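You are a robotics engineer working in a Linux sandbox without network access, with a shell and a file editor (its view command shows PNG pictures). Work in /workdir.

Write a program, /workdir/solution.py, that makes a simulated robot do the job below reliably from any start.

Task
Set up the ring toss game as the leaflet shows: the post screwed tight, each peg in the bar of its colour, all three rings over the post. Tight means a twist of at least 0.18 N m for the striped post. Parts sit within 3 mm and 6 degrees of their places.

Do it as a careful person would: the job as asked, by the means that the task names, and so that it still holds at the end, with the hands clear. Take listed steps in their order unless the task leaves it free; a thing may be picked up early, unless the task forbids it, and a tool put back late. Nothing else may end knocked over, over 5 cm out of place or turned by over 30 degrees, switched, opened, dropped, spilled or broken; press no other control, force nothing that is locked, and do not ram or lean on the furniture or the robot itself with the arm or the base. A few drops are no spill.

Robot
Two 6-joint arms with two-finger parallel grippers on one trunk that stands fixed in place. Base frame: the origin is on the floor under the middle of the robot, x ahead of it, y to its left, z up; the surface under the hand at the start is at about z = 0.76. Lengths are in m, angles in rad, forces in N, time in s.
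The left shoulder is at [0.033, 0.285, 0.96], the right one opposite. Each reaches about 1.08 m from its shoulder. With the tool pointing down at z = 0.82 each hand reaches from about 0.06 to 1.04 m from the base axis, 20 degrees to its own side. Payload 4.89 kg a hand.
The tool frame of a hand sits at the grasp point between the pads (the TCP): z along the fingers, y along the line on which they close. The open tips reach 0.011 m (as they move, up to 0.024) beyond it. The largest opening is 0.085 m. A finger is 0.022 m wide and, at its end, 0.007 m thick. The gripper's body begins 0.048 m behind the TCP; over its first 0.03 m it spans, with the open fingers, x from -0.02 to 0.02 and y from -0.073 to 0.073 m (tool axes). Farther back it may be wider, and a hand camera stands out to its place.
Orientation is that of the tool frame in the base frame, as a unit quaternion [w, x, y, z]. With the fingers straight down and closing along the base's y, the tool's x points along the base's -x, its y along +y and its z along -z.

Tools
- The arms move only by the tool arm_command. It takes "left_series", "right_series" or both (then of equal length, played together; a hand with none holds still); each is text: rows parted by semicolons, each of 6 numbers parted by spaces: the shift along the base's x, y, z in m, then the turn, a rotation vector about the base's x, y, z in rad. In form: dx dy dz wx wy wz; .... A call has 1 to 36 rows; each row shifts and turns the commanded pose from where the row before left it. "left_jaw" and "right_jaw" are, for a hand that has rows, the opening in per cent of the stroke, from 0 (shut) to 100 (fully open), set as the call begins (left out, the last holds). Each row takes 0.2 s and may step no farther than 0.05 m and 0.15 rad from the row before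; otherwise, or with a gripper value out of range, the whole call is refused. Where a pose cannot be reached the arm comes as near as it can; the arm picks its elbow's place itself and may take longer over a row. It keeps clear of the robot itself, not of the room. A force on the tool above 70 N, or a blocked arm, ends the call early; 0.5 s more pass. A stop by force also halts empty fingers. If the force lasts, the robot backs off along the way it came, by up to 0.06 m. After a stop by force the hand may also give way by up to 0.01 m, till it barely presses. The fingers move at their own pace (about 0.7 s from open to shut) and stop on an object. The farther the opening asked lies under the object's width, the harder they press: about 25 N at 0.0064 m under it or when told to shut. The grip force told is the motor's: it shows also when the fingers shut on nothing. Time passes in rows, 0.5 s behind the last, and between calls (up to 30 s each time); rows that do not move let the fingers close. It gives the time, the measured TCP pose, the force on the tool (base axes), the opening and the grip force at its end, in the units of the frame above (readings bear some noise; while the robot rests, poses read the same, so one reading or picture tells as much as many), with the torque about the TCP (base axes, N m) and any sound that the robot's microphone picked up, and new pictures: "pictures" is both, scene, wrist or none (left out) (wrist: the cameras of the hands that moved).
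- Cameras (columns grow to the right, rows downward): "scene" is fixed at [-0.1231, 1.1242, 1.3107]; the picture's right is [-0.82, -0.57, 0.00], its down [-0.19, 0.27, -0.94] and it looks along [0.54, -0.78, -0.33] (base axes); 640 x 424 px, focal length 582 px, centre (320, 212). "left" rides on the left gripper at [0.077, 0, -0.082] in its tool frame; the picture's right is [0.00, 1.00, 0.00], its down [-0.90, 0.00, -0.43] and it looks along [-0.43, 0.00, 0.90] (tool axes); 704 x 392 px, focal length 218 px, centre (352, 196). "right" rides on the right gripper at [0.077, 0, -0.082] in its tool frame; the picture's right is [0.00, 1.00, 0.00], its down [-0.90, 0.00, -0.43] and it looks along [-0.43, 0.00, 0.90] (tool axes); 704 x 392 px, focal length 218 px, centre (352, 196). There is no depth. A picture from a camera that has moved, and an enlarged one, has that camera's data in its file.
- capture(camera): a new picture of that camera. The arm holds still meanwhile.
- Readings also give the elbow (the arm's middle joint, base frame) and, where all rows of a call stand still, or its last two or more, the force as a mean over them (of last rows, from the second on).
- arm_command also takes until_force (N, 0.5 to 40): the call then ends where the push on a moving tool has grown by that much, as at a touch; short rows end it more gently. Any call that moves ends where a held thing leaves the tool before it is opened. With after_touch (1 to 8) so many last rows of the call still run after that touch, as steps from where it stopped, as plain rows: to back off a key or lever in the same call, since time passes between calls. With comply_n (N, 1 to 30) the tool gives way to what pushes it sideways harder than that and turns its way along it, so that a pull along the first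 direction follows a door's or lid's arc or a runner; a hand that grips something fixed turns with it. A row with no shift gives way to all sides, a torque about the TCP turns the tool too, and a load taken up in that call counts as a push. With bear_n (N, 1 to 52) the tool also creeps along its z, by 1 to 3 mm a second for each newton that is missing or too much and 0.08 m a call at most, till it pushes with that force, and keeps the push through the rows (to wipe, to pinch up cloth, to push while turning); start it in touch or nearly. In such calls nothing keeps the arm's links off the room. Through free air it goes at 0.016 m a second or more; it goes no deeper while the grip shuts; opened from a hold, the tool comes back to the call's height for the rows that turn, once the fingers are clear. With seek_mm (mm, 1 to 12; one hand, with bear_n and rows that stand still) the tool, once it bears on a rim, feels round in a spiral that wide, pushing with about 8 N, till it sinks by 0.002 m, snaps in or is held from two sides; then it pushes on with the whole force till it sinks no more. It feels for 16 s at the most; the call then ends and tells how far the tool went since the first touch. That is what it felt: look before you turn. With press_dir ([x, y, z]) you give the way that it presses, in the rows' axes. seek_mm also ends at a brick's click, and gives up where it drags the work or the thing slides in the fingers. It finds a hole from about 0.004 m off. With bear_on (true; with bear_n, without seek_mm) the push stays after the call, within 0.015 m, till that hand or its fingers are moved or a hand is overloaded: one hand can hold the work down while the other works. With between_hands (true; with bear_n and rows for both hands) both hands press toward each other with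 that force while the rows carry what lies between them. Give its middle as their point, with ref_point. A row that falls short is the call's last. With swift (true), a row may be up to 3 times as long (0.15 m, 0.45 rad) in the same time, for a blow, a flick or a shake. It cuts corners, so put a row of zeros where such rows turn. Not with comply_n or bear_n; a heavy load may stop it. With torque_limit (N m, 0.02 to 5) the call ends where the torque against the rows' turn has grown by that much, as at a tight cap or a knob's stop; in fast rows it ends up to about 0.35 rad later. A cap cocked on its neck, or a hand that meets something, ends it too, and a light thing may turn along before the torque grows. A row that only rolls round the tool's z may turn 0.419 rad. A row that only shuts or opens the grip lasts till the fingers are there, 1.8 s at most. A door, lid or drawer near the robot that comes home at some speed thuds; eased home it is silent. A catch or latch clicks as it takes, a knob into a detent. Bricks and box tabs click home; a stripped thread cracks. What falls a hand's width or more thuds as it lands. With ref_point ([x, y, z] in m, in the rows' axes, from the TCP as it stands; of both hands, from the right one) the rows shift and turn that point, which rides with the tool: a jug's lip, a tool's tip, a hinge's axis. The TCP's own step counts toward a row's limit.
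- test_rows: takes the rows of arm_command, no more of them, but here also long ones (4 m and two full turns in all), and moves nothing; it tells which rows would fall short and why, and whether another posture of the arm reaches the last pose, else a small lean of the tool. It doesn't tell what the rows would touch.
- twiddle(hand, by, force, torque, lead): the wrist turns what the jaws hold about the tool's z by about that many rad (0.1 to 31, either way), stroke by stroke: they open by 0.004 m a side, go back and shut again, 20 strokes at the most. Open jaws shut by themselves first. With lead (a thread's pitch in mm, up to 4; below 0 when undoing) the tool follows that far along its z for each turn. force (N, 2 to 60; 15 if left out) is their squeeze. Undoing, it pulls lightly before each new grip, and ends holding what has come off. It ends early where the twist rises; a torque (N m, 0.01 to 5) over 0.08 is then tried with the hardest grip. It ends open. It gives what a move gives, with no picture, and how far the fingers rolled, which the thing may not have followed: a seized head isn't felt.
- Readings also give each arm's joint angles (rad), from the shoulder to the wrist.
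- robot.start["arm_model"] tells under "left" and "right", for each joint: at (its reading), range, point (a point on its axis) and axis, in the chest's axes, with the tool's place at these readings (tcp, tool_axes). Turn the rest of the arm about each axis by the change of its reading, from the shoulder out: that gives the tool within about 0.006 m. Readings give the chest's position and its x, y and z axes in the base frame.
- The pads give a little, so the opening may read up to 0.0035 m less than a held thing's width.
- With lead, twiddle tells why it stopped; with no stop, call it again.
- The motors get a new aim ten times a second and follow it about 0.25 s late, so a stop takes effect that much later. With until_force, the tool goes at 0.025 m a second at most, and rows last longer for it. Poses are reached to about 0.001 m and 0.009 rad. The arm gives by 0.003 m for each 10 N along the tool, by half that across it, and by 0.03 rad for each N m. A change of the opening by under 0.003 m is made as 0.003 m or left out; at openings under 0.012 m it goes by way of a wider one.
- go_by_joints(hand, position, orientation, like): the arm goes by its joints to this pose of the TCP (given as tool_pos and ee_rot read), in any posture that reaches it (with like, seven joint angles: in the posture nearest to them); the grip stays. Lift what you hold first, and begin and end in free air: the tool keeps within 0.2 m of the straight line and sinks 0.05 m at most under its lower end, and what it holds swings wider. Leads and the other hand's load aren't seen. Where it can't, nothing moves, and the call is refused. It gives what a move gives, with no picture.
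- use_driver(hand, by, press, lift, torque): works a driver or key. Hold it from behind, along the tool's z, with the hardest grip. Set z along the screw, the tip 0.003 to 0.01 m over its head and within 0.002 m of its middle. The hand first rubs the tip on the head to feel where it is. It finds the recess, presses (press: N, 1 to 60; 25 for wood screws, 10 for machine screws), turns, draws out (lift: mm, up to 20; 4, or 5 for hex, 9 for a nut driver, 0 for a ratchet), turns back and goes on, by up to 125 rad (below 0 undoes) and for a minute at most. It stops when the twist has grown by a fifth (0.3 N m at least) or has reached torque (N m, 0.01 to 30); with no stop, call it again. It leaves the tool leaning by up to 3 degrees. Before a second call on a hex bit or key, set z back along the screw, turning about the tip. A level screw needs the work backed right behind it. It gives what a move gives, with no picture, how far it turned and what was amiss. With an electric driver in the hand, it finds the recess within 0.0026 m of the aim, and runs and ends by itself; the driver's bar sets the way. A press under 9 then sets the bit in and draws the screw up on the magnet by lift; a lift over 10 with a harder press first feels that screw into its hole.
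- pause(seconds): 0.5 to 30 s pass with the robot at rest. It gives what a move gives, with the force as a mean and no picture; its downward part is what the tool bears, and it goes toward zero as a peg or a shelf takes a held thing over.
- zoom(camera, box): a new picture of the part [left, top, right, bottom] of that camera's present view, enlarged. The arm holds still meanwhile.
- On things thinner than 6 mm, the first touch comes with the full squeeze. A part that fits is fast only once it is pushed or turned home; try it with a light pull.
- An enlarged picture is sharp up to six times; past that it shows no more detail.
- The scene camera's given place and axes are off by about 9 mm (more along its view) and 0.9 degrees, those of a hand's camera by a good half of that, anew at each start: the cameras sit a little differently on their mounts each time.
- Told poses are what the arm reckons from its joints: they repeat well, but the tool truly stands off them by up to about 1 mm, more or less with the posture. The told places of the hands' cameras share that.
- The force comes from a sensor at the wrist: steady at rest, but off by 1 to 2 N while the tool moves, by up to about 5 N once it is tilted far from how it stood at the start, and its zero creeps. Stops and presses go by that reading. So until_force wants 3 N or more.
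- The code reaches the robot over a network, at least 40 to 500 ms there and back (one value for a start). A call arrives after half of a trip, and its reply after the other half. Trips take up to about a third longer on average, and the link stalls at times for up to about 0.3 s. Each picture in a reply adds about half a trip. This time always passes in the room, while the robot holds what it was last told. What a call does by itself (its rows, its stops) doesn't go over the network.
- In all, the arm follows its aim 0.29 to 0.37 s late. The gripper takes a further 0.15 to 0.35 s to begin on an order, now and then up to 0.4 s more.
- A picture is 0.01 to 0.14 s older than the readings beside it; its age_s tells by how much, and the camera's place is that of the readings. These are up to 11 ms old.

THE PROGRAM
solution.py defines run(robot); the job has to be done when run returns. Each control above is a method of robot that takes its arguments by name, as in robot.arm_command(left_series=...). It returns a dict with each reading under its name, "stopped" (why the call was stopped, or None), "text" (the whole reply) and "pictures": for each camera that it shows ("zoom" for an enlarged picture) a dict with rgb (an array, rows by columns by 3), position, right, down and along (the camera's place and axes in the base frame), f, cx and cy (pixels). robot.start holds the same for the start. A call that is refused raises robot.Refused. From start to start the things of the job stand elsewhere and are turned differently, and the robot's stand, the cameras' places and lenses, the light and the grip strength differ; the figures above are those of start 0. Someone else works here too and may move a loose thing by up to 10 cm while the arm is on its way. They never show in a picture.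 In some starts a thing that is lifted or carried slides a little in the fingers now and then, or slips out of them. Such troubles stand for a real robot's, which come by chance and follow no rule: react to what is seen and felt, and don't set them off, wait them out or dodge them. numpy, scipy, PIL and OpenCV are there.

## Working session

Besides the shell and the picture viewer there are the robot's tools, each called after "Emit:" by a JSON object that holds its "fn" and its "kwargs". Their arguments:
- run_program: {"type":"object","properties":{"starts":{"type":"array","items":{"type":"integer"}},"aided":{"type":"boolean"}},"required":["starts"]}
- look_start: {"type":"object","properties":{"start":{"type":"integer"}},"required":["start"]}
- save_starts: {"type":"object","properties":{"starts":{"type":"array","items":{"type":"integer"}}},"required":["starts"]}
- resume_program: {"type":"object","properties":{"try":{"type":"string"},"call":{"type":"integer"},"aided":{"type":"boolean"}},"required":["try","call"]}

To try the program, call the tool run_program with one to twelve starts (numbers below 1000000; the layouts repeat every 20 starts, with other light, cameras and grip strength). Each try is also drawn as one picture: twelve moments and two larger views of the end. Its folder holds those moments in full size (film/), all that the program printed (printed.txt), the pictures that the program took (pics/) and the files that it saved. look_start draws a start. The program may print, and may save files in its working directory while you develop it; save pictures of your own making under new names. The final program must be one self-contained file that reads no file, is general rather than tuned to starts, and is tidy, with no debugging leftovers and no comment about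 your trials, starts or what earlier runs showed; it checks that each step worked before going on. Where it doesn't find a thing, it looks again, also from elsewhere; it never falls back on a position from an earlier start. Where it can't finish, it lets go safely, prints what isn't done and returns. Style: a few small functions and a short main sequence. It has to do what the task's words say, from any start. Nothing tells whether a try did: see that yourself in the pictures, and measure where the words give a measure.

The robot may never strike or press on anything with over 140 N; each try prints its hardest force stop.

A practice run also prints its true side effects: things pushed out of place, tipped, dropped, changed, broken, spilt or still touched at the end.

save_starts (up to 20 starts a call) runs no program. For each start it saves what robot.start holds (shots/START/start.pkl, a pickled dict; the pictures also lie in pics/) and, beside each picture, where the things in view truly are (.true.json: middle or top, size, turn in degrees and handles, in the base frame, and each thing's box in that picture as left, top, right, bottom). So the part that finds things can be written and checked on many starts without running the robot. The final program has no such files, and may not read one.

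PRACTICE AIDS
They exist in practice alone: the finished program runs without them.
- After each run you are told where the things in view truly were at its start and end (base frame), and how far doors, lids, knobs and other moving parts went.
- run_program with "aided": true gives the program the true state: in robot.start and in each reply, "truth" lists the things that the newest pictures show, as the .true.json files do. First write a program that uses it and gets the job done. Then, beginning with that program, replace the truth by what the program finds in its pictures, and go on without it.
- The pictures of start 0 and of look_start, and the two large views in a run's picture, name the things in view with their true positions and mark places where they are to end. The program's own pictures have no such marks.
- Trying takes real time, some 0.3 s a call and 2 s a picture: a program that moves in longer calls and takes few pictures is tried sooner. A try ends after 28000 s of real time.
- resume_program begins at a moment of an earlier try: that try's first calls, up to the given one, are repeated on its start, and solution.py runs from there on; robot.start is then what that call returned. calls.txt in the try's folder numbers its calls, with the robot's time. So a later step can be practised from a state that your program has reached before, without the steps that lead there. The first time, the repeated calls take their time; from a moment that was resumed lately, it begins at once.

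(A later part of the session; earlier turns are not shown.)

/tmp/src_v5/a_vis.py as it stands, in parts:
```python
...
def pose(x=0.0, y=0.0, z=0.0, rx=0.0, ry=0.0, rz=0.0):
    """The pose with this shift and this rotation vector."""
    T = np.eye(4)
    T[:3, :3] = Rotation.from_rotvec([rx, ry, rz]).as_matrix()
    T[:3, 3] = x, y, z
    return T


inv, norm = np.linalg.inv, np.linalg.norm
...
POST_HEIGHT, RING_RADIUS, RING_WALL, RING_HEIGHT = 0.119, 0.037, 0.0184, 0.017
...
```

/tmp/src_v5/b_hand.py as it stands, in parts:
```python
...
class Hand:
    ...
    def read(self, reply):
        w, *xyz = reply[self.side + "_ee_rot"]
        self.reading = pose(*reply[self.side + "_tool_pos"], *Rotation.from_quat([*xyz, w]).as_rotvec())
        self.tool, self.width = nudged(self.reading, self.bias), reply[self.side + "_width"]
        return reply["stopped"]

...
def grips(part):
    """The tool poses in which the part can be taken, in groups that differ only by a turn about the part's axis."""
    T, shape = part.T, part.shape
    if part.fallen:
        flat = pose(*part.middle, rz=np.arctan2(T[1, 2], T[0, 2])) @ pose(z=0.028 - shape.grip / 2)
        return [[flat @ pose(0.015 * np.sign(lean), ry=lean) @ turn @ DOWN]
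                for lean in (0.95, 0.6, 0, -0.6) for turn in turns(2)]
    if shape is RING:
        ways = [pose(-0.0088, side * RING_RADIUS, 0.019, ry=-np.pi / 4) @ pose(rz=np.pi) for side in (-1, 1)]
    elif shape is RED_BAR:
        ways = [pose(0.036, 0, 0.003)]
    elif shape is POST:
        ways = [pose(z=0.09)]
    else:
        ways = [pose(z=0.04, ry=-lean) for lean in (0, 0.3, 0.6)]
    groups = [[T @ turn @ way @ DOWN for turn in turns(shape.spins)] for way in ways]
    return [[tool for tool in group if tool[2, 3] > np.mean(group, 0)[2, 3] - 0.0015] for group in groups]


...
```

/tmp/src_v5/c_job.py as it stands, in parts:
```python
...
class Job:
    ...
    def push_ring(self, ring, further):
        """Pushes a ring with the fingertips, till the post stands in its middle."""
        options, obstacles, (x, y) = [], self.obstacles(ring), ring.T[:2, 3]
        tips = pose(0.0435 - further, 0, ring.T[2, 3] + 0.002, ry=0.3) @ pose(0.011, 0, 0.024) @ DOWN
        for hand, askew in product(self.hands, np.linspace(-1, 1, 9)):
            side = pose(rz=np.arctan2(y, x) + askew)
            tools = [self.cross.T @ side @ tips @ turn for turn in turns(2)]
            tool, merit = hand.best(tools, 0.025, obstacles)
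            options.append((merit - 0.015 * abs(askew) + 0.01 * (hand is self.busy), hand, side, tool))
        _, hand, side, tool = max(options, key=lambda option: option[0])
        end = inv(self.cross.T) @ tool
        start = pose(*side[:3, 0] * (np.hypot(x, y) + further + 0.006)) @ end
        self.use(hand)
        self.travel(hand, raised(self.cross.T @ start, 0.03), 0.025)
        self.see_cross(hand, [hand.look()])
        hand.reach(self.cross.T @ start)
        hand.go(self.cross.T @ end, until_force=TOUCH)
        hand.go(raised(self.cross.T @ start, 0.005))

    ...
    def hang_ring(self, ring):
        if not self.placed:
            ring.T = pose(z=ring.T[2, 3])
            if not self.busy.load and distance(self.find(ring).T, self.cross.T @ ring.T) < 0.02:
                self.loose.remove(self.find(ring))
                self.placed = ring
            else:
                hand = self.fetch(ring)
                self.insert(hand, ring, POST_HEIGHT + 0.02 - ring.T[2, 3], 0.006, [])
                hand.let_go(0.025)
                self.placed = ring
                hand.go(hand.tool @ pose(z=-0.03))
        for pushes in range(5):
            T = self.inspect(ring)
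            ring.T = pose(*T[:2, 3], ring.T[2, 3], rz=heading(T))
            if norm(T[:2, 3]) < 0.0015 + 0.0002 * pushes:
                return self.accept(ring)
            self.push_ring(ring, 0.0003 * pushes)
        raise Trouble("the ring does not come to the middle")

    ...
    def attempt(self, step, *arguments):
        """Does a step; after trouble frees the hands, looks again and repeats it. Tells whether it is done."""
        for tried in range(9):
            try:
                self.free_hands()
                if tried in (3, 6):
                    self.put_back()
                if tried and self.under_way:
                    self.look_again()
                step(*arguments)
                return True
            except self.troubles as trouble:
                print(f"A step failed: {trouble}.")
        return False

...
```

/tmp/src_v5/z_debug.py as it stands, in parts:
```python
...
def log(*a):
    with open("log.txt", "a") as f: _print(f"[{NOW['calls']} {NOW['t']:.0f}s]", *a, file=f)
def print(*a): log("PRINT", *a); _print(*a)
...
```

View /workdir/dev/a.png

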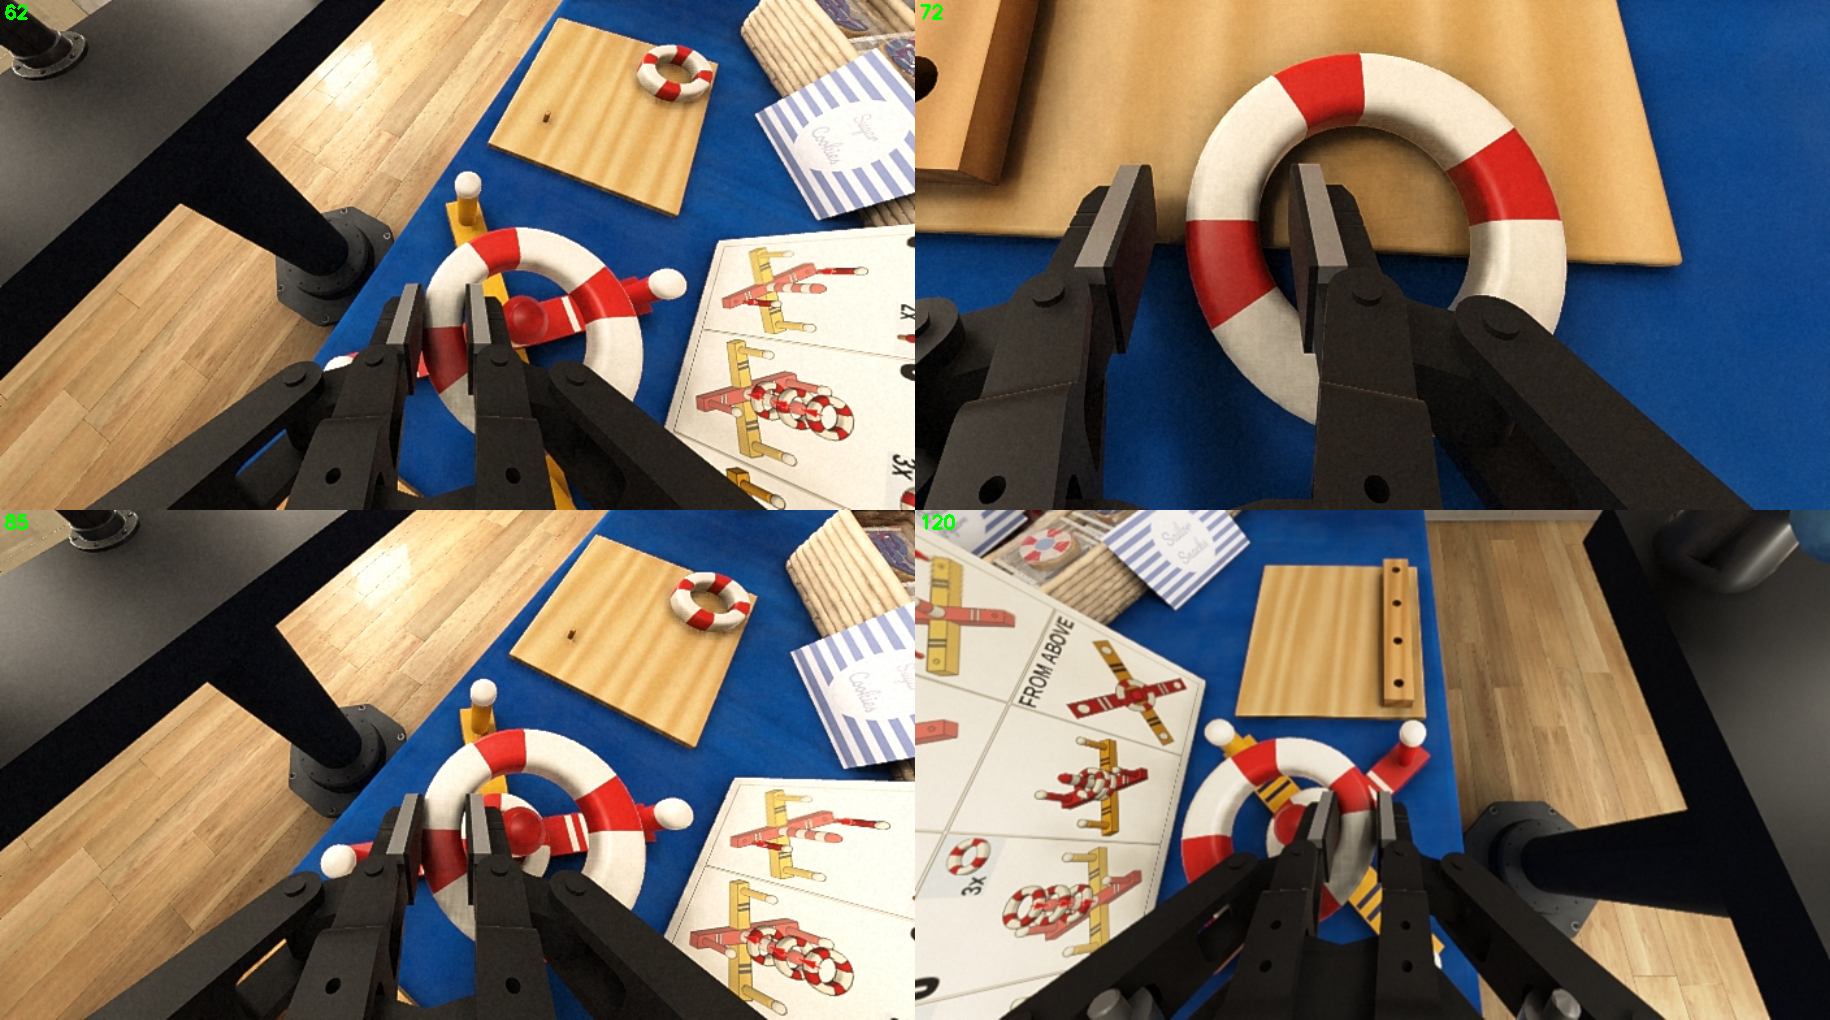

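```bash
cd /workdir; for r in 015_start29 018_start49 018_start52 021_start74 022_start101; do echo == $r; grep -B4 -A2 "slipped" runs/$r/log.txt | grep -v "fit see\|hang_ring" | cut -c1-170; done; sed -n 236,239p runs/022_start107/calls.txt | cut -c1-600; sed -n 254,257p runs/022_start107/calls.txt | cut -c1-600
```

```text
== 015_start29
[193 583s]    part ring 60 [ 0.7106 -0.2607  0.7772] 0.0 [0.72 0.67]
[195 587s]    part ring 61 [ 0.7106 -0.2607  0.7773] 0.0 [0.69 0.64]
[196 590s]     arm_command r {'right_jaw': 0.0} [0.7478, -0.2648, 0.7974] 0.0202 [-0.8, -0.9, 1.6] 42.8  
[198 594s]     arm_command r {} [0.7481, -0.2647, 0.9431] 0.0 [-1.1, -0.7, 0.1] 35.1 row 7 (right hand): the held thing left the tool; the commanded pose is now the measu
[198 594s] PRINT A step failed: the ring slipped out of the fingers.
[202 602s] survey [-0.27] ring [ 0.712 -0.261  0.777]; ring [ 0.714 -0.447  0.778]
== 018_start49
[286 783s]    part ring 87 [ 0.7128 -0.4457  0.777 ] 0.0 [0.68 0.66]
[288 788s]    part ring 88 [ 0.7128 -0.4459  0.7772] 0.0 [0.68 0.58]
[289 790s]     arm_command r {'right_jaw': 0.0} [0.7513, -0.4524, 0.7966] 0.0201 [0.4, -0.4, 0.9] 38.7  
[292 797s]     arm_command r {} [0.752, -0.3694, 0.9569] 0.0 [0.4, -0.8, -0.6] 29.9 row 7 (right hand): the held thing left the tool; the commanded pose is now the measur
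[292 797s] PRINT A step failed: the ring slipped out of the fingers.
[296 804s] survey [-0.37] ring [ 0.715 -0.405  0.777]
== 018_start52
[37 92s]    part red bar 15 [0.762  0.3649 0.7909] 0.0 [0.95 0.92]
[39 96s]    part red bar 16 [0.7619 0.3649 0.7909] 0.0 [0.94 0.87]
[40 99s]     arm_command l {'left_jaw': 0.0} [0.7858, 0.3381, 0.7945] 0.0359 [0.7, 0.3, 0.0] 23.7  
[41 101s]     arm_command l {} [0.7859, 0.3381, 0.8343] 0.0 [0.0, 0.2, -1.0] 17.7 row 4 (left hand): the held thing left the tool; the commanded pose is now the measured 
[41 101s] PRINT A step failed: the red bar slipped out of the fingers.
[47 111s] survey [0.34] red bar [0.763 0.364 0.78 ]; post [0.695 0.295 0.829]; ring [0.827 0.439 0.778]
--
[286 843s]    part ring 88 [ 0.7841 -0.3785  0.7772] 0.0 [0.72 0.68]
[288 848s]    part ring 89 [ 0.784  -0.3786  0.7776] 0.0 [0.66 0.54]
[289 850s]     arm_command r {'right_jaw': 0.0} [0.8199, -0.3843, 0.7972] 0.0195 [2.6, 1.4, 1.1] 23.7  
[291 854s]     arm_command r {} [0.8203, -0.3845, 0.8978] 0.0 [2.6, 1.6, -0.3] 19.6 row 4 (right hand): the held thing left the tool; the commanded pose is now the measur
[291 854s] PRINT A step failed: the ring slipped out of the fingers.
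[297 866s] survey [-0.38] ring [ 0.798 -0.374  0.779]
== 021_start74
[203 543s]    part ring 62 [ 0.7432 -0.1408  0.7771] 0.0 [0.73 0.75]
[205 547s]    part ring 63 [ 0.7432 -0.1408  0.7773] 0.0 [0.71 0.63]
[206 549s]     arm_command r {'right_jaw': 0.0} [0.7786, -0.1464, 0.7971] 0.0201 [-1.7, 0.4, 3.8] 33.0  
[208 552s]     arm_command r {} [0.7786, -0.1463, 0.9043] 0.0 [-1.9, 0.8, 2.8] 27.2 row 4 (right hand): the held thing left the tool; the commanded pose is now the measur
[208 552s] PRINT A step failed: the ring slipped out of the fingers.
[214 563s] survey [-0.15] ring [ 0.75  -0.132  0.778]; ring [ 0.784 -0.341  0.777]
== 022_start101
[202 638s]    part ring 62 [ 0.7444 -0.1799  0.7774] 0.0 [0.72 0.75]
[204 643s]    part ring 63 [ 0.7443 -0.18    0.7774] 0.0 [0.7  0.67]
[205 646s]     arm_command r {'right_jaw': 0.0} [0.7084, -0.1952, 0.7965] 0.0205 [-1.4, -2.2, 2.3] 20.7  
[207 650s]     arm_command r {} [0.7081, -0.1952, 0.9165] 0.0 [-1.3, -2.6, 0.9] 16.9 row 5 (right hand): the held thing left the tool; the commanded pose is now the measu
[207 650s] PRINT A step failed: the ring slipped out of the fingers.
[211 658s] survey [-0.19] ring [ 0.766 -0.357  0.777] tilt 0.18; ring [ 0.734 -0.174  0.778]
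236 670.7 s zoom
237 673.0 s arm_command
238 674.5 s arm_command
239 676.6 s arm_command
254 711.0 s arm_command
255 712.7 s arm_command
256 714.3 s arm_command
257 719.6 s arm_command
```

```bash
cd /workdir; grep -h "INSPECT ring\|hang_ring" runs/022_start90/log.txt; ls shots | head -3; f=$(ls shots/*/pics/*.true.json | head -1); head -c 700 $f; echo; ls runs/022_start90 | grep -v "^v[0-9]"; cat dev/sum.py | head -30
```

```text
[223 604s] hang_ring ring
[247 658s]    INSPECT ring [ 2.4 -7.5  1.5  0.2 -0.1  0. ] 0.63
[258 686s]    INSPECT ring [ 1.9 -1.7  1.   0.2 -0.1 -0. ] 0.64
[269 714s]    INSPECT ring [ 1.2 -1.4  1.3  0.1 -0.  -0. ] 0.61
[269 714s] hang_ring ring
[292 769s]    INSPECT ring [-7.   5.   0.1  0.2 -0.1 -0. ] 0.66
[303 796s]    INSPECT ring [-1.5 -0.2  0.6  0.2 -0.1 -0. ] 0.63
[303 796s] hang_ring ring
[326 854s]    INSPECT ring [ 8.7  1.3  1.3  0.2 -0.1  0. ] 0.7
[337 877s]    INSPECT ring [ 1.3  0.1  1.   0.2 -0.1  0. ] 0.6
0
1
10
{"time_s": 0.0, "things": [{"name": "yellow base bar", "centre": [0.64, 0.038, 0.777], "size": [0.238, 0.238, 0.035], "yaw": 171.0, "tilt": 0, "foot_top_z": [0.76, 0.795], "box": [198, 98, 336, 242]}, {"name": "red cross bar", "centre": [0.642, 0.409, 0.78], "size": [0.3, 0.036, 0.022], "yaw": -49.0, "tilt": 0, "foot_top_z": [0.769, 0.791], "box": [409, 113, 587, 236]}, {"name": "red peg", "centre": [0.577, -0.166, 0.818], "size": [0.022, 0.022, 0.091], "yaw": -90.0, "tilt": 0, "foot_top_z": [0.773, 0.864], "box": [86, 140, 148, 166]}, {"name": "yellow peg", "centre": [0.577, -0.232, 0.818], "size": [0.022, 0.022, 0.091], "yaw": -90.0, "tilt": 0, "foot_top_z": [0.773, 0.864], "box": [35, 140
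calls.txt
film
film.png
fits.pkl
log.txt
pics
printed.txt
solution.py
states.pkl
import sys,glob,re
for d in sorted(glob.glob('/workdir/runs/%03d_*'%int(sys.argv[1])),key=lambda d:int(d.split('start')[1])):
    L=open(d+'/log.txt').read().split('\n')
    print('==',d[14:],L[-2],'pushes',sum('pushed' in l for l in L),'seeks',sum('seek_mm' in l for l in L))
    for l in L:
        if 'PRINT' in l and 'is set up' not in l or 'sound' in l or 'heard' in l: print('  ',l[:200])
        m=re.search(r'held \d+ \[(.*?)\]',l)
        if m and max(abs(float(x)) for x in m.group(1).split())>3: print('  ',l[:150])
```

```bash
cd /workdir; cat > /tmp/t10.py <<'E'
import glob,re,os,numpy as np
rows=[];fin=[]
for d in sorted(glob.glob('/workdir/runs/018_*')+glob.glob('/workdir/runs/02[12]_*')):
    L=open(d+'/log.txt').read().split('\n'); prev=None; k=0; n=0; side=None
    for l in L:
        if '] hang_ring' in l:
            if prev is not None: fin.append((np.linalg.norm(prev),n)); k+=1
            prev=None; n=0
        if 'pushed' in l: side='left' in l
        m=re.search(r'INSPECT ring \[(.*?)\]',l)
        if m:
            v=np.array(m.group(1).split(),float)[:2]
            if prev is not None:
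                u=prev/np.linalg.norm(prev); rows.append((k,n,side,np.linalg.norm(prev),v@u,u[0]*v[1]-u[1]*v[0])); n+=1
            prev=v
    if prev is not None: fin.append((np.linalg.norm(prev),n))
a=np.array(rows,float); np.set_printoptions(precision=2,suppress=True)
for n in range(3):
  for k in range(3):
    b=a[(a[:,0]==k)&(a[:,1]==n)]
    if len(b): print('push',n,'ring',k,len(b),'before',b[:,3].mean().round(1),'along',b[:,4].mean().round(2),b[:,4].std().round(2),'across',b[:,5].mean().round(2),b[:,5].std().round(2))
f=np.array(fin); print(np.percentile(f[:,0],[50,90,100]),np.bincount(f[:,1].astype(int)))
E
python3 /tmp/t10.py
```

```text
push 0 ring 0 34 before 8.1 along 1.13 0.68 across -0.09 0.94
push 0 ring 1 34 before 8.4 along 1.06 0.55 across -0.1 0.81
push 0 ring 2 34 before 9.0 along 0.82 0.64 across 0.33 1.25
push 1 ring 0 17 before 2.0 along 0.98 0.47 across -0.01 0.22
push 1 ring 1 7 before 2.1 along 0.52 0.78 across -0.17 0.24
push 1 ring 2 8 before 2.8 along 0.35 0.71 across 0.01 0.3
push 2 ring 0 1 before 1.9 along 1.32 0.0 across 0.01 0.0
[1.   1.53 1.84] [ 0 70 31  1]
```

```bash
cd /workdir; python3 - <<'E'
p='src/c_job.py'; s=open(p).read()
s=s.replace("pose(0.0435 - further,","pose(0.0426 - further,")
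s=s.replace("if norm(T[:2, 3]) < 0.0015 + 0.0002 * pushes:","if norm(T[:2, 3]) < 0.0012 + 0.0002 * pushes:")
s=s.replace("start = pose(*side[:3, 0] * (np.hypot(x, y) + further + 0.006)) @ end","start = pose(*side[:3, 0] * (np.hypot(x, y) + further + 0.007)) @ end")
s=s.replace("for tried in range(9):","for tried in range(12):").replace("if tried in (3, 6):","if tried in (3, 6, 9):")
open(p,'w').write(s)
p='src/b_hand.py'; s=open(p).read()
s=s.replace("side * RING_RADIUS, 0.019, ry","side * RING_RADIUS, 0.0175, ry")
open(p,'w').write(s)
E
diff -r /tmp/src_v5 src; sh dev/build.sh
```

```text
diff -r /tmp/src_v5/b_hand.py src/b_hand.py
186c186
<         ways = [pose(-0.0088, side * RING_RADIUS, 0.019, ry=-np.pi / 4) @ pose(rz=np.pi) for side in (-1, 1)]
---
>         ways = [pose(-0.0088, side * RING_RADIUS, 0.0175, ry=-np.pi / 4) @ pose(rz=np.pi) for side in (-1, 1)]
diff -r /tmp/src_v5/c_job.py src/c_job.py
346c346
<         tips = pose(0.0435 - further, 0, ring.T[2, 3] + 0.002, ry=0.3) @ pose(0.011, 0, 0.024) @ DOWN
---
>         tips = pose(0.0426 - further, 0, ring.T[2, 3] + 0.002, ry=0.3) @ pose(0.011, 0, 0.024) @ DOWN
354c354
<         start = pose(*side[:3, 0] * (np.hypot(x, y) + further + 0.006)) @ end
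---
>         start = pose(*side[:3, 0] * (np.hypot(x, y) + further + 0.007)) @ end
411c411
<             if norm(T[:2, 3]) < 0.0015 + 0.0002 * pushes:
---
>             if norm(T[:2, 3]) < 0.0012 + 0.0002 * pushes:
438c438
<         for tried in range(9):
---
>         for tried in range(12):
441c441
<                 if tried in (3, 6):
---
>                 if tried in (3, 6, 9):
1145 solution.py
```

Emit:
{"fn": "run_program", "kwargs": {"starts": [107,110,114,115,117,122,124,129]}}

```text
start 107: the program ran to its end; ended at 848 s after 328 calls; force stops 0; side effects: none; picture: runs/023_start107/film.png
truly, at the start (base frame, m): yellow base bar middle [0.605, -0.025, 0.777], turned -91.0 degrees; red cross bar middle [0.597, 0.324, 0.78], turned -45.0 degrees; red peg middle [0.519, -0.208, 0.818], turned -91.0 degrees; yellow peg middle [0.518, -0.274, 0.818], turned -91.0 degrees; yellow peg middle [0.516, -0.34, 0.818], turned -91.0 degrees; red peg middle [0.515, -0.406, 0.818], turned -91.0 degrees; lifebuoy ring middle [0.656, 0.403, 0.777], turned -87.0 degrees; lifebuoy ring middle [0.663, -0.299, 0.777], turned 121.0 degrees; lifebuoy ring middle [0.633, -0.438, 0.777], turned -163.0 degrees; striped post middle [0.535, 0.251, 0.828], turned -87.0 degrees; peg board middle [0.602, -0.309, 0.774], turned -91.0 degrees; bar board middle [0.597, 0.324, 0.771], turned -87.0 degrees; ring toss leaflet middle [0.87, -0.02, 0.893], turned -90.0 degrees; striped menu card middle [0.827, -0.454, 0.799], turned -121.0 degrees; wrapped lifebuoy biscuit middle [0.844, -0.587, 0.831], turned -119.0 degrees; striped menu card middle [0.844, 0.356, 0.802], turned -55.0 degrees
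truly, at the end (base frame, m): yellow base bar middle [0.605, -0.024, 0.778], turned -92.0 degrees; red cross bar middle [0.605, -0.024, 0.771], turned 44.0 degrees; red peg middle [0.514, -0.111, 0.811], turned -93.0 degrees; yellow peg middle [0.52, 0.069, 0.812], turned -49.0 degrees; yellow peg middle [0.691, -0.117, 0.812], turned -48.0 degrees; red peg middle [0.696, 0.063, 0.811], turned -91.0 degrees; lifebuoy ring middle [0.605, -0.024, 0.825], turned -83.0 degrees; lifebuoy ring middle [0.604, -0.025, 0.791], turned 148.0 degrees; lifebuoy ring middle [0.605, -0.025, 0.808], turned -107.0 degrees; striped post middle [0.605, -0.024, 0.841], turned -139.0 degrees; bar board middle [0.597, 0.324, 0.771], turned -87.0 degrees; peg board middle [0.602, -0.309, 0.774], turned -91.0 degrees; side plate middle [0.58, -0.74, 0.77], turned -90.0 degrees; wrapped whale biscuit middle [0.797, 0.547, 0.813], turned -54.0 degrees; wrapped whale biscuit middle [0.799, 0.548, 0.795], turned -56.0 degrees; striped menu card middle [0.827, -0.454, 0.799], turned -121.0 degrees
A step failed: the ring slipped out of the fingers.
The game is set up.

start 110: the program ran to its end; ended at 844 s after 317 calls; force stops 0; side effects: none; picture: runs/023_start110/film.png
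truly, at the start (base frame, m): yellow base bar middle [0.747, -0.074, 0.777], turned -88.0 degrees; red cross bar middle [0.751, 0.211, 0.78], turned -51.0 degrees; red peg middle [0.658, -0.363, 0.818], turned -84.0 degrees; yellow peg middle [0.664, -0.428, 0.818], turned -84.0 degrees; yellow peg middle [0.671, -0.494, 0.818], turned -84.0 degrees; red peg middle [0.678, -0.56, 0.818], turned -84.0 degrees; lifebuoy ring middle [0.819, 0.283, 0.777], turned -93.0 degrees; lifebuoy ring middle [0.809, -0.357, 0.777], turned -135.0 degrees; lifebuoy ring middle [0.794, -0.5, 0.777], turned 127.0 degrees; striped post middle [0.682, 0.145, 0.828], turned -93.0 degrees; peg board middle [0.752, -0.452, 0.774], turned -84.0 degrees; bar board middle [0.751, 0.211, 0.771], turned -93.0 degrees; side plate middle [0.73, -0.84, 0.77], turned -90.0 degrees; striped menu card middle [0.977, -0.554, 0.799], turned -121.0 degrees
truly, at the end (base frame, m): yellow base bar middle [0.747, -0.073, 0.778], turned -89.0 degrees; red cross bar middle [0.747, -0.073, 0.771], turned 47.0 degrees; red peg middle [0.661, -0.164, 0.811], turned -82.0 degrees; yellow peg middle [0.657, 0.015, 0.812], turned -42.0 degrees; yellow peg middle [0.838, -0.16, 0.812], turned -41.0 degrees; red peg middle [0.834, 0.019, 0.811], turned -85.0 degrees; lifebuoy ring middle [0.749, -0.072, 0.808], turned -125.0 degrees; lifebuoy ring middle [0.748, -0.072, 0.791], turned -114.0 degrees; lifebuoy ring middle [0.748, -0.073, 0.825], turned 122.0 degrees; striped post middle [0.747, -0.073, 0.841], turned -148.0 degrees; peg board middle [0.752, -0.452, 0.774], turned -84.0 degrees; bar board middle [0.751, 0.211, 0.771], turned -93.0 degrees; side plate middle [0.73, 0.64, 0.77], turned -90.0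 degrees; wrapped whale biscuit middle [0.947, 0.447, 0.813], turned -54.0 degrees; striped menu card middle [0.977, -0.554, 0.799], turned -121.0 degrees; side plate middle [0.73, -0.84, 0.77], turned -90.0 degrees
The game is set up.

start 114: the program ran to its end; ended at 918 s after 318 calls; force stops 0; side effects: none; picture: runs/023_start114/film.png
truly, at the start (base frame, m): yellow base bar middle [0.744, 0.082, 0.777], turned -92.0 degrees; red cross bar middle [0.748, 0.409, 0.78], turned -50.0 degrees; red peg middle [0.655, -0.14, 0.818], turned -91.0 degrees; yellow peg middle [0.654, -0.206, 0.818], turned -91.0 degrees; yellow peg middle [0.652, -0.272, 0.818], turned -91.0 degrees; red peg middle [0.651, -0.338, 0.818], turned -91.0 degrees; lifebuoy ring middle [0.815, 0.482, 0.777], turned -92.0 degrees; lifebuoy ring middle [0.741, -0.141, 0.777], turned -153.0 degrees; lifebuoy ring middle [0.781, -0.34, 0.777], turned 14.0 degrees; striped post middle [0.679, 0.342, 0.828], turned -92.0 degrees; peg board middle [0.738, -0.241, 0.774], turned -91.0 degrees; bar board middle [0.748, 0.409, 0.771], turned -92.0 degrees; side plate middle [0.73, -0.64, 0.77], turned -90.0 degrees
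truly, at the end (base frame, m): yellow base bar middle [0.743, 0.083, 0.778], turned -92.0 degrees; red cross bar middle [0.743, 0.083, 0.771], turned 44.0 degrees; red peg middle [0.653, -0.004, 0.811], turned -92.0 degrees; yellow peg middle [0.657, 0.175, 0.812], turned -139.0 degrees; yellow peg middle [0.83, -0.009, 0.812], turned -153.0 degrees; red peg middle [0.834, 0.171, 0.811], turned -15.0 degrees; lifebuoy ring middle [0.743, 0.083, 0.808], turned -128.0 degrees; lifebuoy ring middle [0.744, 0.083, 0.791], turned 173.0 degrees; lifebuoy ring middle [0.743, 0.083, 0.825], turned 16.0 degrees; striped post middle [0.743, 0.083, 0.841], turned -151.0 degrees; peg board middle [0.738, -0.241, 0.774], turned -91.0 degrees; bar board middle [0.748, 0.409, 0.771], turned -92.0 degrees; side plate middle [0.73, -0.64, 0.77], turned -90.0 degrees; side plate middle [0.73, 0.84, 0.77], turned -90.0 degrees; striped menu card middle [0.977, -0.354, 0.799], turned -121.0 degrees
The game is set up.

start 115: the program ran to its end; ended at 867 s after 314 calls; force stops 0; side effects: none; picture: runs/023_start115/film.png
truly, at the start (base frame, m): yellow base bar middle [0.656, -0.022, 0.777], turned -90.0 degrees; red cross bar middle [0.647, 0.274, 0.78], turned -51.0 degrees; red peg middle [0.561, -0.285, 0.818], turned -88.0 degrees; yellow peg middle [0.564, -0.351, 0.818], turned -88.0 degrees; yellow peg middle [0.566, -0.417, 0.818], turned -88.0 degrees; red peg middle [0.568, -0.483, 0.818], turned -88.0 degrees; lifebuoy ring middle [0.714, 0.346, 0.777], turned -93.0 degrees; lifebuoy ring middle [0.713, -0.262, 0.777], turned 97.0 degrees; lifebuoy ring middle [0.681, -0.401, 0.777], turned 81.0 degrees; striped post middle [0.577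, 0.208, 0.828], turned -93.0 degrees; peg board middle [0.65, -0.381, 0.774], turned -88.0 degrees; bar board middle [0.647, 0.274, 0.771], turned -93.0 degrees; striped menu card middle [0.877, -0.504, 0.799], turned -121.0 degrees; wrapped whale biscuit middle [0.954, -0.535, 0.831], turned -119.0 degrees; wrapped whale biscuit middle [0.954, -0.535, 0.813], turned -119.0 degrees; wrapped lifebuoy biscuit middle [0.894, -0.637, 0.831], turned -119.0 degrees
truly, at the end (base frame, m): yellow base bar middle [0.657, -0.022, 0.778], turned -92.0 degrees; red cross bar middle [0.657, -0.022, 0.771], turned 44.0 degrees; red peg middle [0.567, -0.11, 0.811], turned -89.0 degrees; yellow peg middle [0.57, 0.07, 0.812], turned -45.0 degrees; yellow peg middle [0.744, -0.113, 0.812], turned -45.0 degrees; red peg middle [0.747, 0.066, 0.811], turned -83.0 degrees; lifebuoy ring middle [0.656, -0.021, 0.808], turned -132.0 degrees; lifebuoy ring middle [0.657, -0.022, 0.791], turned 120.0 degrees; lifebuoy ring middle [0.656, -0.023, 0.825], turned 84.0 degrees; striped post middle [0.657, -0.022, 0.841], turned -137.0 degrees; peg board middle [0.65, -0.381, 0.774], turned -88.0 degrees; bar board middle [0.647, 0.274, 0.771], turned -93.0 degrees; wrapped whale biscuit middle [0.847, 0.497, 0.813], turned -54.0 degrees; side plate middle [0.63, 0.69, 0.77], turned -90.0 degrees; wrapped whale biscuit middle [0.85, 0.497, 0.795], turned -56.0 degrees; striped menu card middle [0.877, -0.504, 0.799], turned -121.0 degrees
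The game is set up.

start 117: the program ran to its end; ended at 881 s after 325 calls; force stops 0; side effects: none; picture: runs/023_start117/film.png
truly, at the start (base frame, m): yellow base bar middle [0.67, -0.079, 0.777], turned -174.0 degrees; red cross bar middle [0.636, 0.293, 0.78], turned -48.0 degrees; red peg middle [0.558, -0.292, 0.818], turned -84.0 degrees; yellow peg middle [0.565, -0.358, 0.818], turned -84.0 degrees; yellow peg middle [0.572, -0.424, 0.818], turned -84.0 degrees; red peg middle [0.58, -0.489, 0.818], turned -84.0 degrees; lifebuoy ring middle [0.701, 0.368, 0.777], turned -90.0 degrees; lifebuoy ring middle [0.714, -0.296, 0.777], turned -120.0 degrees; lifebuoy ring middle [0.691, -0.487, 0.777], turned -85.0 degrees; striped post middle [0.57, 0.224, 0.828], turned -90.0 degrees; bar board middle [0.636, 0.293, 0.771], turned -90.0 degrees; peg board middle [0.653, -0.382, 0.774], turned -84.0 degrees; striped menu card middle [0.894, 0.306, 0.802], turned -55.0 degrees
truly, at the end (base frame, m): yellow base bar middle [0.668, -0.077, 0.778], turned -173.0 degrees; red cross bar middle [0.669, -0.078, 0.771], turned -38.0 degrees; red peg middle [0.768, -0.155, 0.811], turned -83.0 degrees; yellow peg middle [0.591, -0.177, 0.812], turned -47.0 degrees; yellow peg middle [0.746, 0.022, 0.812], turned -47.0 degrees; red peg middle [0.57, 0.001, 0.811], turned -85.0 degrees; lifebuoy ring middle [0.668, -0.077, 0.825], turned -84.0 degrees; lifebuoy ring middle [0.668, -0.078, 0.791], turned -141.0 degrees; lifebuoy ring middle [0.668, -0.078, 0.808], turned -119.0 degrees; striped post middle [0.668, -0.077, 0.841], turned -108.0 degrees; bar board middle [0.636, 0.293, 0.771], turned -90.0 degrees; peg board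 middle [0.653, -0.382, 0.774], turned -84.0 degrees; side plate middle [0.63, -0.79, 0.77], turned -90.0 degrees; wrapped whale biscuit middle [0.847, 0.497, 0.813], turned -54.0 degrees; striped menu card middle [0.877, -0.504, 0.799], turned -121.0 degrees; wrapped lifebuoy biscuit middle [0.894, -0.637, 0.831], turned -119.0 degrees
The game is set up.

start 122: the program ran to its end; ended at 834 s after 316 calls; force stops 0; side effects: none; picture: runs/023_start122/film.png
truly, at the start (base frame, m): yellow base bar middle [0.71, -0.083, 0.777], turned -91.0 degrees; red cross bar middle [0.694, 0.231, 0.78], turned -51.0 degrees; red peg middle [0.614, -0.272, 0.818], turned -91.0 degrees; yellow peg middle [0.613, -0.338, 0.818], turned -91.0 degrees; yellow peg middle [0.611, -0.404, 0.818], turned -91.0 degrees; red peg middle [0.61, -0.47, 0.818], turned -91.0 degrees; lifebuoy ring middle [0.763, 0.302, 0.777], turned -93.0 degrees; lifebuoy ring middle [0.763, -0.339, 0.777], turned 69.0 degrees; lifebuoy ring middle [0.763, -0.485, 0.777], turned -179.0 degrees; striped post middle [0.624, 0.165, 0.828], turned -93.0 degrees; peg board middle [0.697, -0.373, 0.774], turned -91.0 degrees; bar board middle [0.694, 0.231, 0.771], turned -93.0 degrees
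truly, at the end (base frame, m): yellow base bar middle [0.708, -0.083, 0.778], turned -92.0 degrees; red cross bar middle [0.708, -0.083, 0.771], turned 44.0 degrees; red peg middle [0.617, -0.17, 0.811], turned -91.0 degrees; yellow peg middle [0.622, 0.01, 0.812], turned -47.0 degrees; yellow peg middle [0.794, -0.175, 0.812], turned -47.0 degrees; red peg middle [0.799, 0.005, 0.811], turned -91.0 degrees; lifebuoy ring middle [0.709, -0.083, 0.808], turned -130.0 degrees; lifebuoy ring middle [0.708, -0.082, 0.791], turned 97.0 degrees; lifebuoy ring middle [0.709, -0.083, 0.825], turned 169.0 degrees; striped post middle [0.708, -0.083, 0.841], turned -151.0 degrees; bar board middle [0.694, 0.231, 0.771], turned -93.0 degrees; peg board middle [0.697, -0.373, 0.774], turned -91.0 degrees; side plate middle [0.68, -0.79, 0.77], turned -90.0 degrees; wrapped whale biscuit middle [0.897, 0.497, 0.813], turned -54.0 degrees; striped menu card middle [0.927, -0.504, 0.799], turned -121.0 degrees; wrapped lifebuoy biscuit middle [0.944, -0.637, 0.831], turned -119.0 degrees
The game is set up.

start 124: the program ran to its end; ended at 879 s after 312 calls; force stops 0; side effects: none; picture: runs/023_start124/film.png
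truly, at the start (base frame, m): yellow base bar middle [0.776, 0.024, 0.777], turned -94.0 degrees; red cross bar middle [0.756, 0.313, 0.78], turned -47.0 degrees; red peg middle [0.669, -0.205, 0.818], turned -89.0 degrees; yellow peg middle [0.67, -0.271, 0.818], turned -89.0 degrees; yellow peg middle [0.67, -0.337, 0.818], turned -89.0 degrees; red peg middle [0.671, -0.403, 0.818], turned -89.0 degrees; lifebuoy ring middle [0.819, 0.388, 0.777], turned -89.0 degrees; lifebuoy ring middle [0.794, -0.275, 0.777], turned 155.0 degrees; lifebuoy ring middle [0.774, -0.401, 0.777], turned -176.0 degrees; striped post middle [0.691, 0.242, 0.828], turned -89.0 degrees; bar board middle [0.756, 0.313, 0.771], turned -89.0 degrees; peg board middle [0.755, -0.303, 0.774], turned -89.0 degrees; ring toss leaflet middle [1.02, -0.02, 0.893], turned -90.0 degrees
truly, at the end (base frame, m): yellow base bar middle [0.778, 0.025, 0.778], turned -95.0 degrees; red cross bar middle [0.778, 0.025, 0.771], turned 41.0 degrees; red peg middle [0.682, -0.057, 0.811], turned -93.0 degrees; yellow peg middle [0.697, 0.121, 0.812], turned -40.0 degrees; yellow peg middle [0.859, -0.071, 0.812], turned -149.0 degrees; red peg middle [0.874, 0.107, 0.811], turned -84.0 degrees; lifebuoy ring middle [0.777, 0.025, 0.808], turned -124.0 degrees; lifebuoy ring middle [0.778, 0.026, 0.791], turned 175.0 degrees; lifebuoy ring middle [0.777, 0.024, 0.825], turned -177.0 degrees; striped post middle [0.778, 0.025, 0.841], turned -151.0 degrees; peg board middle [0.755, -0.303, 0.774], turned -89.0 degrees; bar board middle [0.756, 0.313, 0.771], turned -89.0 degrees; wrapped whale biscuit middle [0.947, 0.547, 0.813], turned -54.0 degrees; wrapped whale biscuit middle [0.95, 0.547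, 0.795], turned -56.0 degrees; side plate middle [0.73, 0.74, 0.77], turned -90.0 degrees; wrapped lifebuoy biscuit middle [0.95, 0.548, 0.777], turned -57.0 degrees
The game is set up.

start 129: the program ran to its end; ended at 823 s after 321 calls; force stops 0; side effects: none; picture: runs/023_start129/film.png
truly, at the start (base frame, m): yellow base bar middle [0.71, 0.003, 0.777], turned -102.0 degrees; red cross bar middle [0.712, 0.315, 0.78], turned -48.0 degrees; red peg middle [0.624, -0.23, 0.818], turned -96.0 degrees; yellow peg middle [0.618, -0.296, 0.818], turned -96.0 degrees; yellow peg middle [0.612, -0.361, 0.818], turned -96.0 degrees; red peg middle [0.605, -0.427, 0.818], turned -96.0 degrees; lifebuoy ring middle [0.776, 0.39, 0.777], turned -90.0 degrees; lifebuoy ring middle [0.71, -0.259, 0.777], turned -167.0 degrees; lifebuoy ring middle [0.714, -0.447, 0.777], turned 134.0 degrees; striped post middle [0.646, 0.245, 0.828], turned -90.0 degrees; peg board middle [0.699, -0.337, 0.774], turned -96.0 degrees; bar board middle [0.712, 0.315, 0.771], turned -90.0 degrees
truly, at the end (base frame, m): yellow base bar middle [0.709, 0.002, 0.778], turned -102.0 degrees; red cross bar middle [0.709, 0.002, 0.771], turned 33.0 degrees; red peg middle [0.603, -0.067, 0.811], turned -93.0 degrees; yellow peg middle [0.641, 0.109, 0.812], turned -131.0 degrees; yellow peg middle [0.777, -0.104, 0.812], turned -131.0 degrees; red peg middle [0.814, 0.071, 0.811], turned -91.0 degrees; lifebuoy ring middle [0.709, 0.003, 0.808], turned -45.0 degrees; lifebuoy ring middle [0.709, 0.002, 0.791], turned 176.0 degrees; lifebuoy ring middle [0.709, 0.003, 0.825], turned 120.0 degrees; striped post middle [0.709, 0.002, 0.841], turned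 -141.0 degrees; peg board middle [0.699, -0.337, 0.774], turned -96.0 degrees; bar board middle [0.712, 0.315, 0.771], turned -90.0 degrees; wrapped whale biscuit middle [0.897, 0.547, 0.813], turned -54.0 degrees; side plate middle [0.68, 0.74, 0.77], turned -90.0 degrees; side plate middle [0.68, -0.74, 0.77], turned -90.0 degrees; striped menu card middle [0.927, -0.454, 0.799], turned -121.0 degrees
A step failed: something is in the right hand's way.
The game is set up.
```

```bash
cd /workdir; grep -B6 -A8 "hand's way" runs/023_start129/log.txt | cut -c1-200; echo; for d in runs/023_*; do sed -n '/hang_ring/,$p' $d/log.txt | grep "_jaw': 0.0" | cut -d'}' -f2; done | head -30; sed -i "s#glob.glob('/workdir/runs/018_\*')+glob.glob('/workdir/runs/02\[12\]_\*')#glob.glob('/workdir/runs/023_*')#" /tmp/t10.py; python3 /tmp/t10.py
```

```text
[197 548s]    INSPECT red peg [ 0.3 -0.   0.8  0.1 -0.1 -0. ] 0.74
[197 548s] hang_ring ring
[199 552s]    part ring 62 [ 0.7085 -0.2593  0.7777] 0.0 [0.67 0.67]
[199 552s]    grip [ 0.6878 -0.2912  0.7952  0.5686  0.542   0.     -0.8093] 0.0026
[202 559s]    part ring 63 [ 0.7087 -0.2593  0.7774] 0.0 [0.69 0.69]
[203 562s]     arm_command r {'until_force': 5} [0.6889, -0.2912, 0.8095] 0.0335 [-0.1, -0.3, 0.5] 0.1 row 5 (right hand): TOUCH 
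[203 562s] PRINT A step failed: something is in the right hand's way.
[209 572s] survey [-0.29] ring [ 0.713 -0.447  0.778]; ring [ 0.71  -0.314  0.778]
[211 576s]    fit see_cross base [66] [0.7068 0.0023 0.7828] [-0.1 -0.1  0.5  0.   0.  -0.5] 0.79
[211 576s] hang_ring ring
[213 581s]    part ring 67 [ 0.7094 -0.3141  0.7778] 0.0 [0.68 0.69]
[213 581s]    grip [ 0.6853 -0.3435  0.7953  0.6255  0.475   0.     -0.9215] 0.0028
[216 588s]    part ring 68 [ 0.7097 -0.3142  0.7771] 0.0 [0.7  0.68]
[218 592s]    part ring 69 [ 0.7095 -0.3142  0.7773] 0.0 [0.68 0.64]
[219 594s]     arm_command r {'right_jaw': 0.0} [0.6868, -0.3439, 0.7952] 0.0208 [-0.2, -0.8, 1.4] 36.5  

 [0.6254, -0.3093, 0.795] 0.0207 [0.4, 0.6, 0.6] 31.8  
 [0.5957, -0.4486, 0.7949] 0.0201 [0.3, -0.2, 0.5] 31.8  
 [0.6544, -0.2165, 0.7946] 0.0213 [0.3, 0.4, 0.0] 32.1  
 [0.6205, 0.4158, 0.7951] 0.0207 [-0.8, 1.3, -0.3] 32.6  
 [0.7727, -0.3695, 0.7954] 0.0207 [1.2, -1.1, 0.9] 32.5  
 [0.7832, 0.2935, 0.7964] 0.0204 [1.2, -0.7, 0.2] 32.8  
 [0.7576, -0.5122, 0.7953] 0.0207 [1.0, -0.2, 0.4] 32.8  
 [0.7787, -0.1479, 0.7952] 0.0209 [-1.0, -1.8, 2.1] 40.1  
 [0.7783, 0.4929, 0.7958] 0.0209 [0.1, 0.3, -0.4] 39.7  
 [0.8187, -0.3456, 0.796] 0.0203 [-1.3, -2.1, 2.0] 39.4  
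 [0.6779, -0.2746, 0.7954] 0.0212 [-0.4, -2.0, 2.3] 20.6  
 [0.6789, 0.3557, 0.7961] 0.0208 [1.4, -0.7, -1.3] 20.7  
 [0.7192, -0.4064, 0.7968] 0.0192 [0.1, -2.0, 2.6] 21.2  
 [0.7526, -0.3036, 0.7944] 0.0211 [0.8, -1.4, 1.9] 33.0  
 [0.7302, -0.4927, 0.7953] 0.0211 [0.9, -1.3, 1.8] 32.7  
 [0.7386, 0.3714, 0.7959] 0.0203 [-1.0, -2.0, 2.3] 32.4  
 [0.7265, -0.3494, 0.7958] 0.0207 [1.2, -0.8, 2.3] 26.7  
 [0.7268, 0.3124, 0.7954] 0.0207 [-0.6, 1.1, 0.1] 26.7  
 [0.7281, -0.4983, 0.796] 0.0207 [1.2, -1.2, 2.1] 27.1  
 [0.759, -0.2859, 0.7951] 0.0208 [-0.8, -0.1, 1.5] 39.4  
 [0.7841, 0.4011, 0.7949] 0.0216 [0.5, 1.0, 0.2] 40.7  
 [0.8126, -0.4077, 0.7948] 0.0208 [-0.1, 0.4, 1.7] 39.4  
 [0.6868, -0.3439, 0.7952] 0.0208 [-0.2, -0.8, 1.4] 36.5  
 [0.7409, 0.404, 0.7949] 0.0208 [-1.9, 0.2, 3.2] 37.0  
 [0.7521, -0.4513, 0.795] 0.0208 [-1.1, -2.2, 0.6] 36.1  
push 0 ring 0 8 before 8.3 along 0.18 0.57 across -0.4 1.02
push 0 ring 1 8 before 9.2 along -0.24 0.55 across -0.1 0.7
push 0 ring 2 8 before 9.0 along -0.06 0.49 across 0.7 1.63
push 1 ring 0 3 before 1.8 along -0.68 0.77 across 0.31 0.5
push 1 ring 1 1 before 1.6 along 0.98 0.0 across -0.1 0.0
push 1 ring 2 3 before 2.8 along -0.29 0.58 across 0.02 0.24
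push 2 ring 0 1 before 1.6 along -0.55 0.0 across -0.45 0.0
[0.69 1.14 1.26] [ 0 17  6  1]
```

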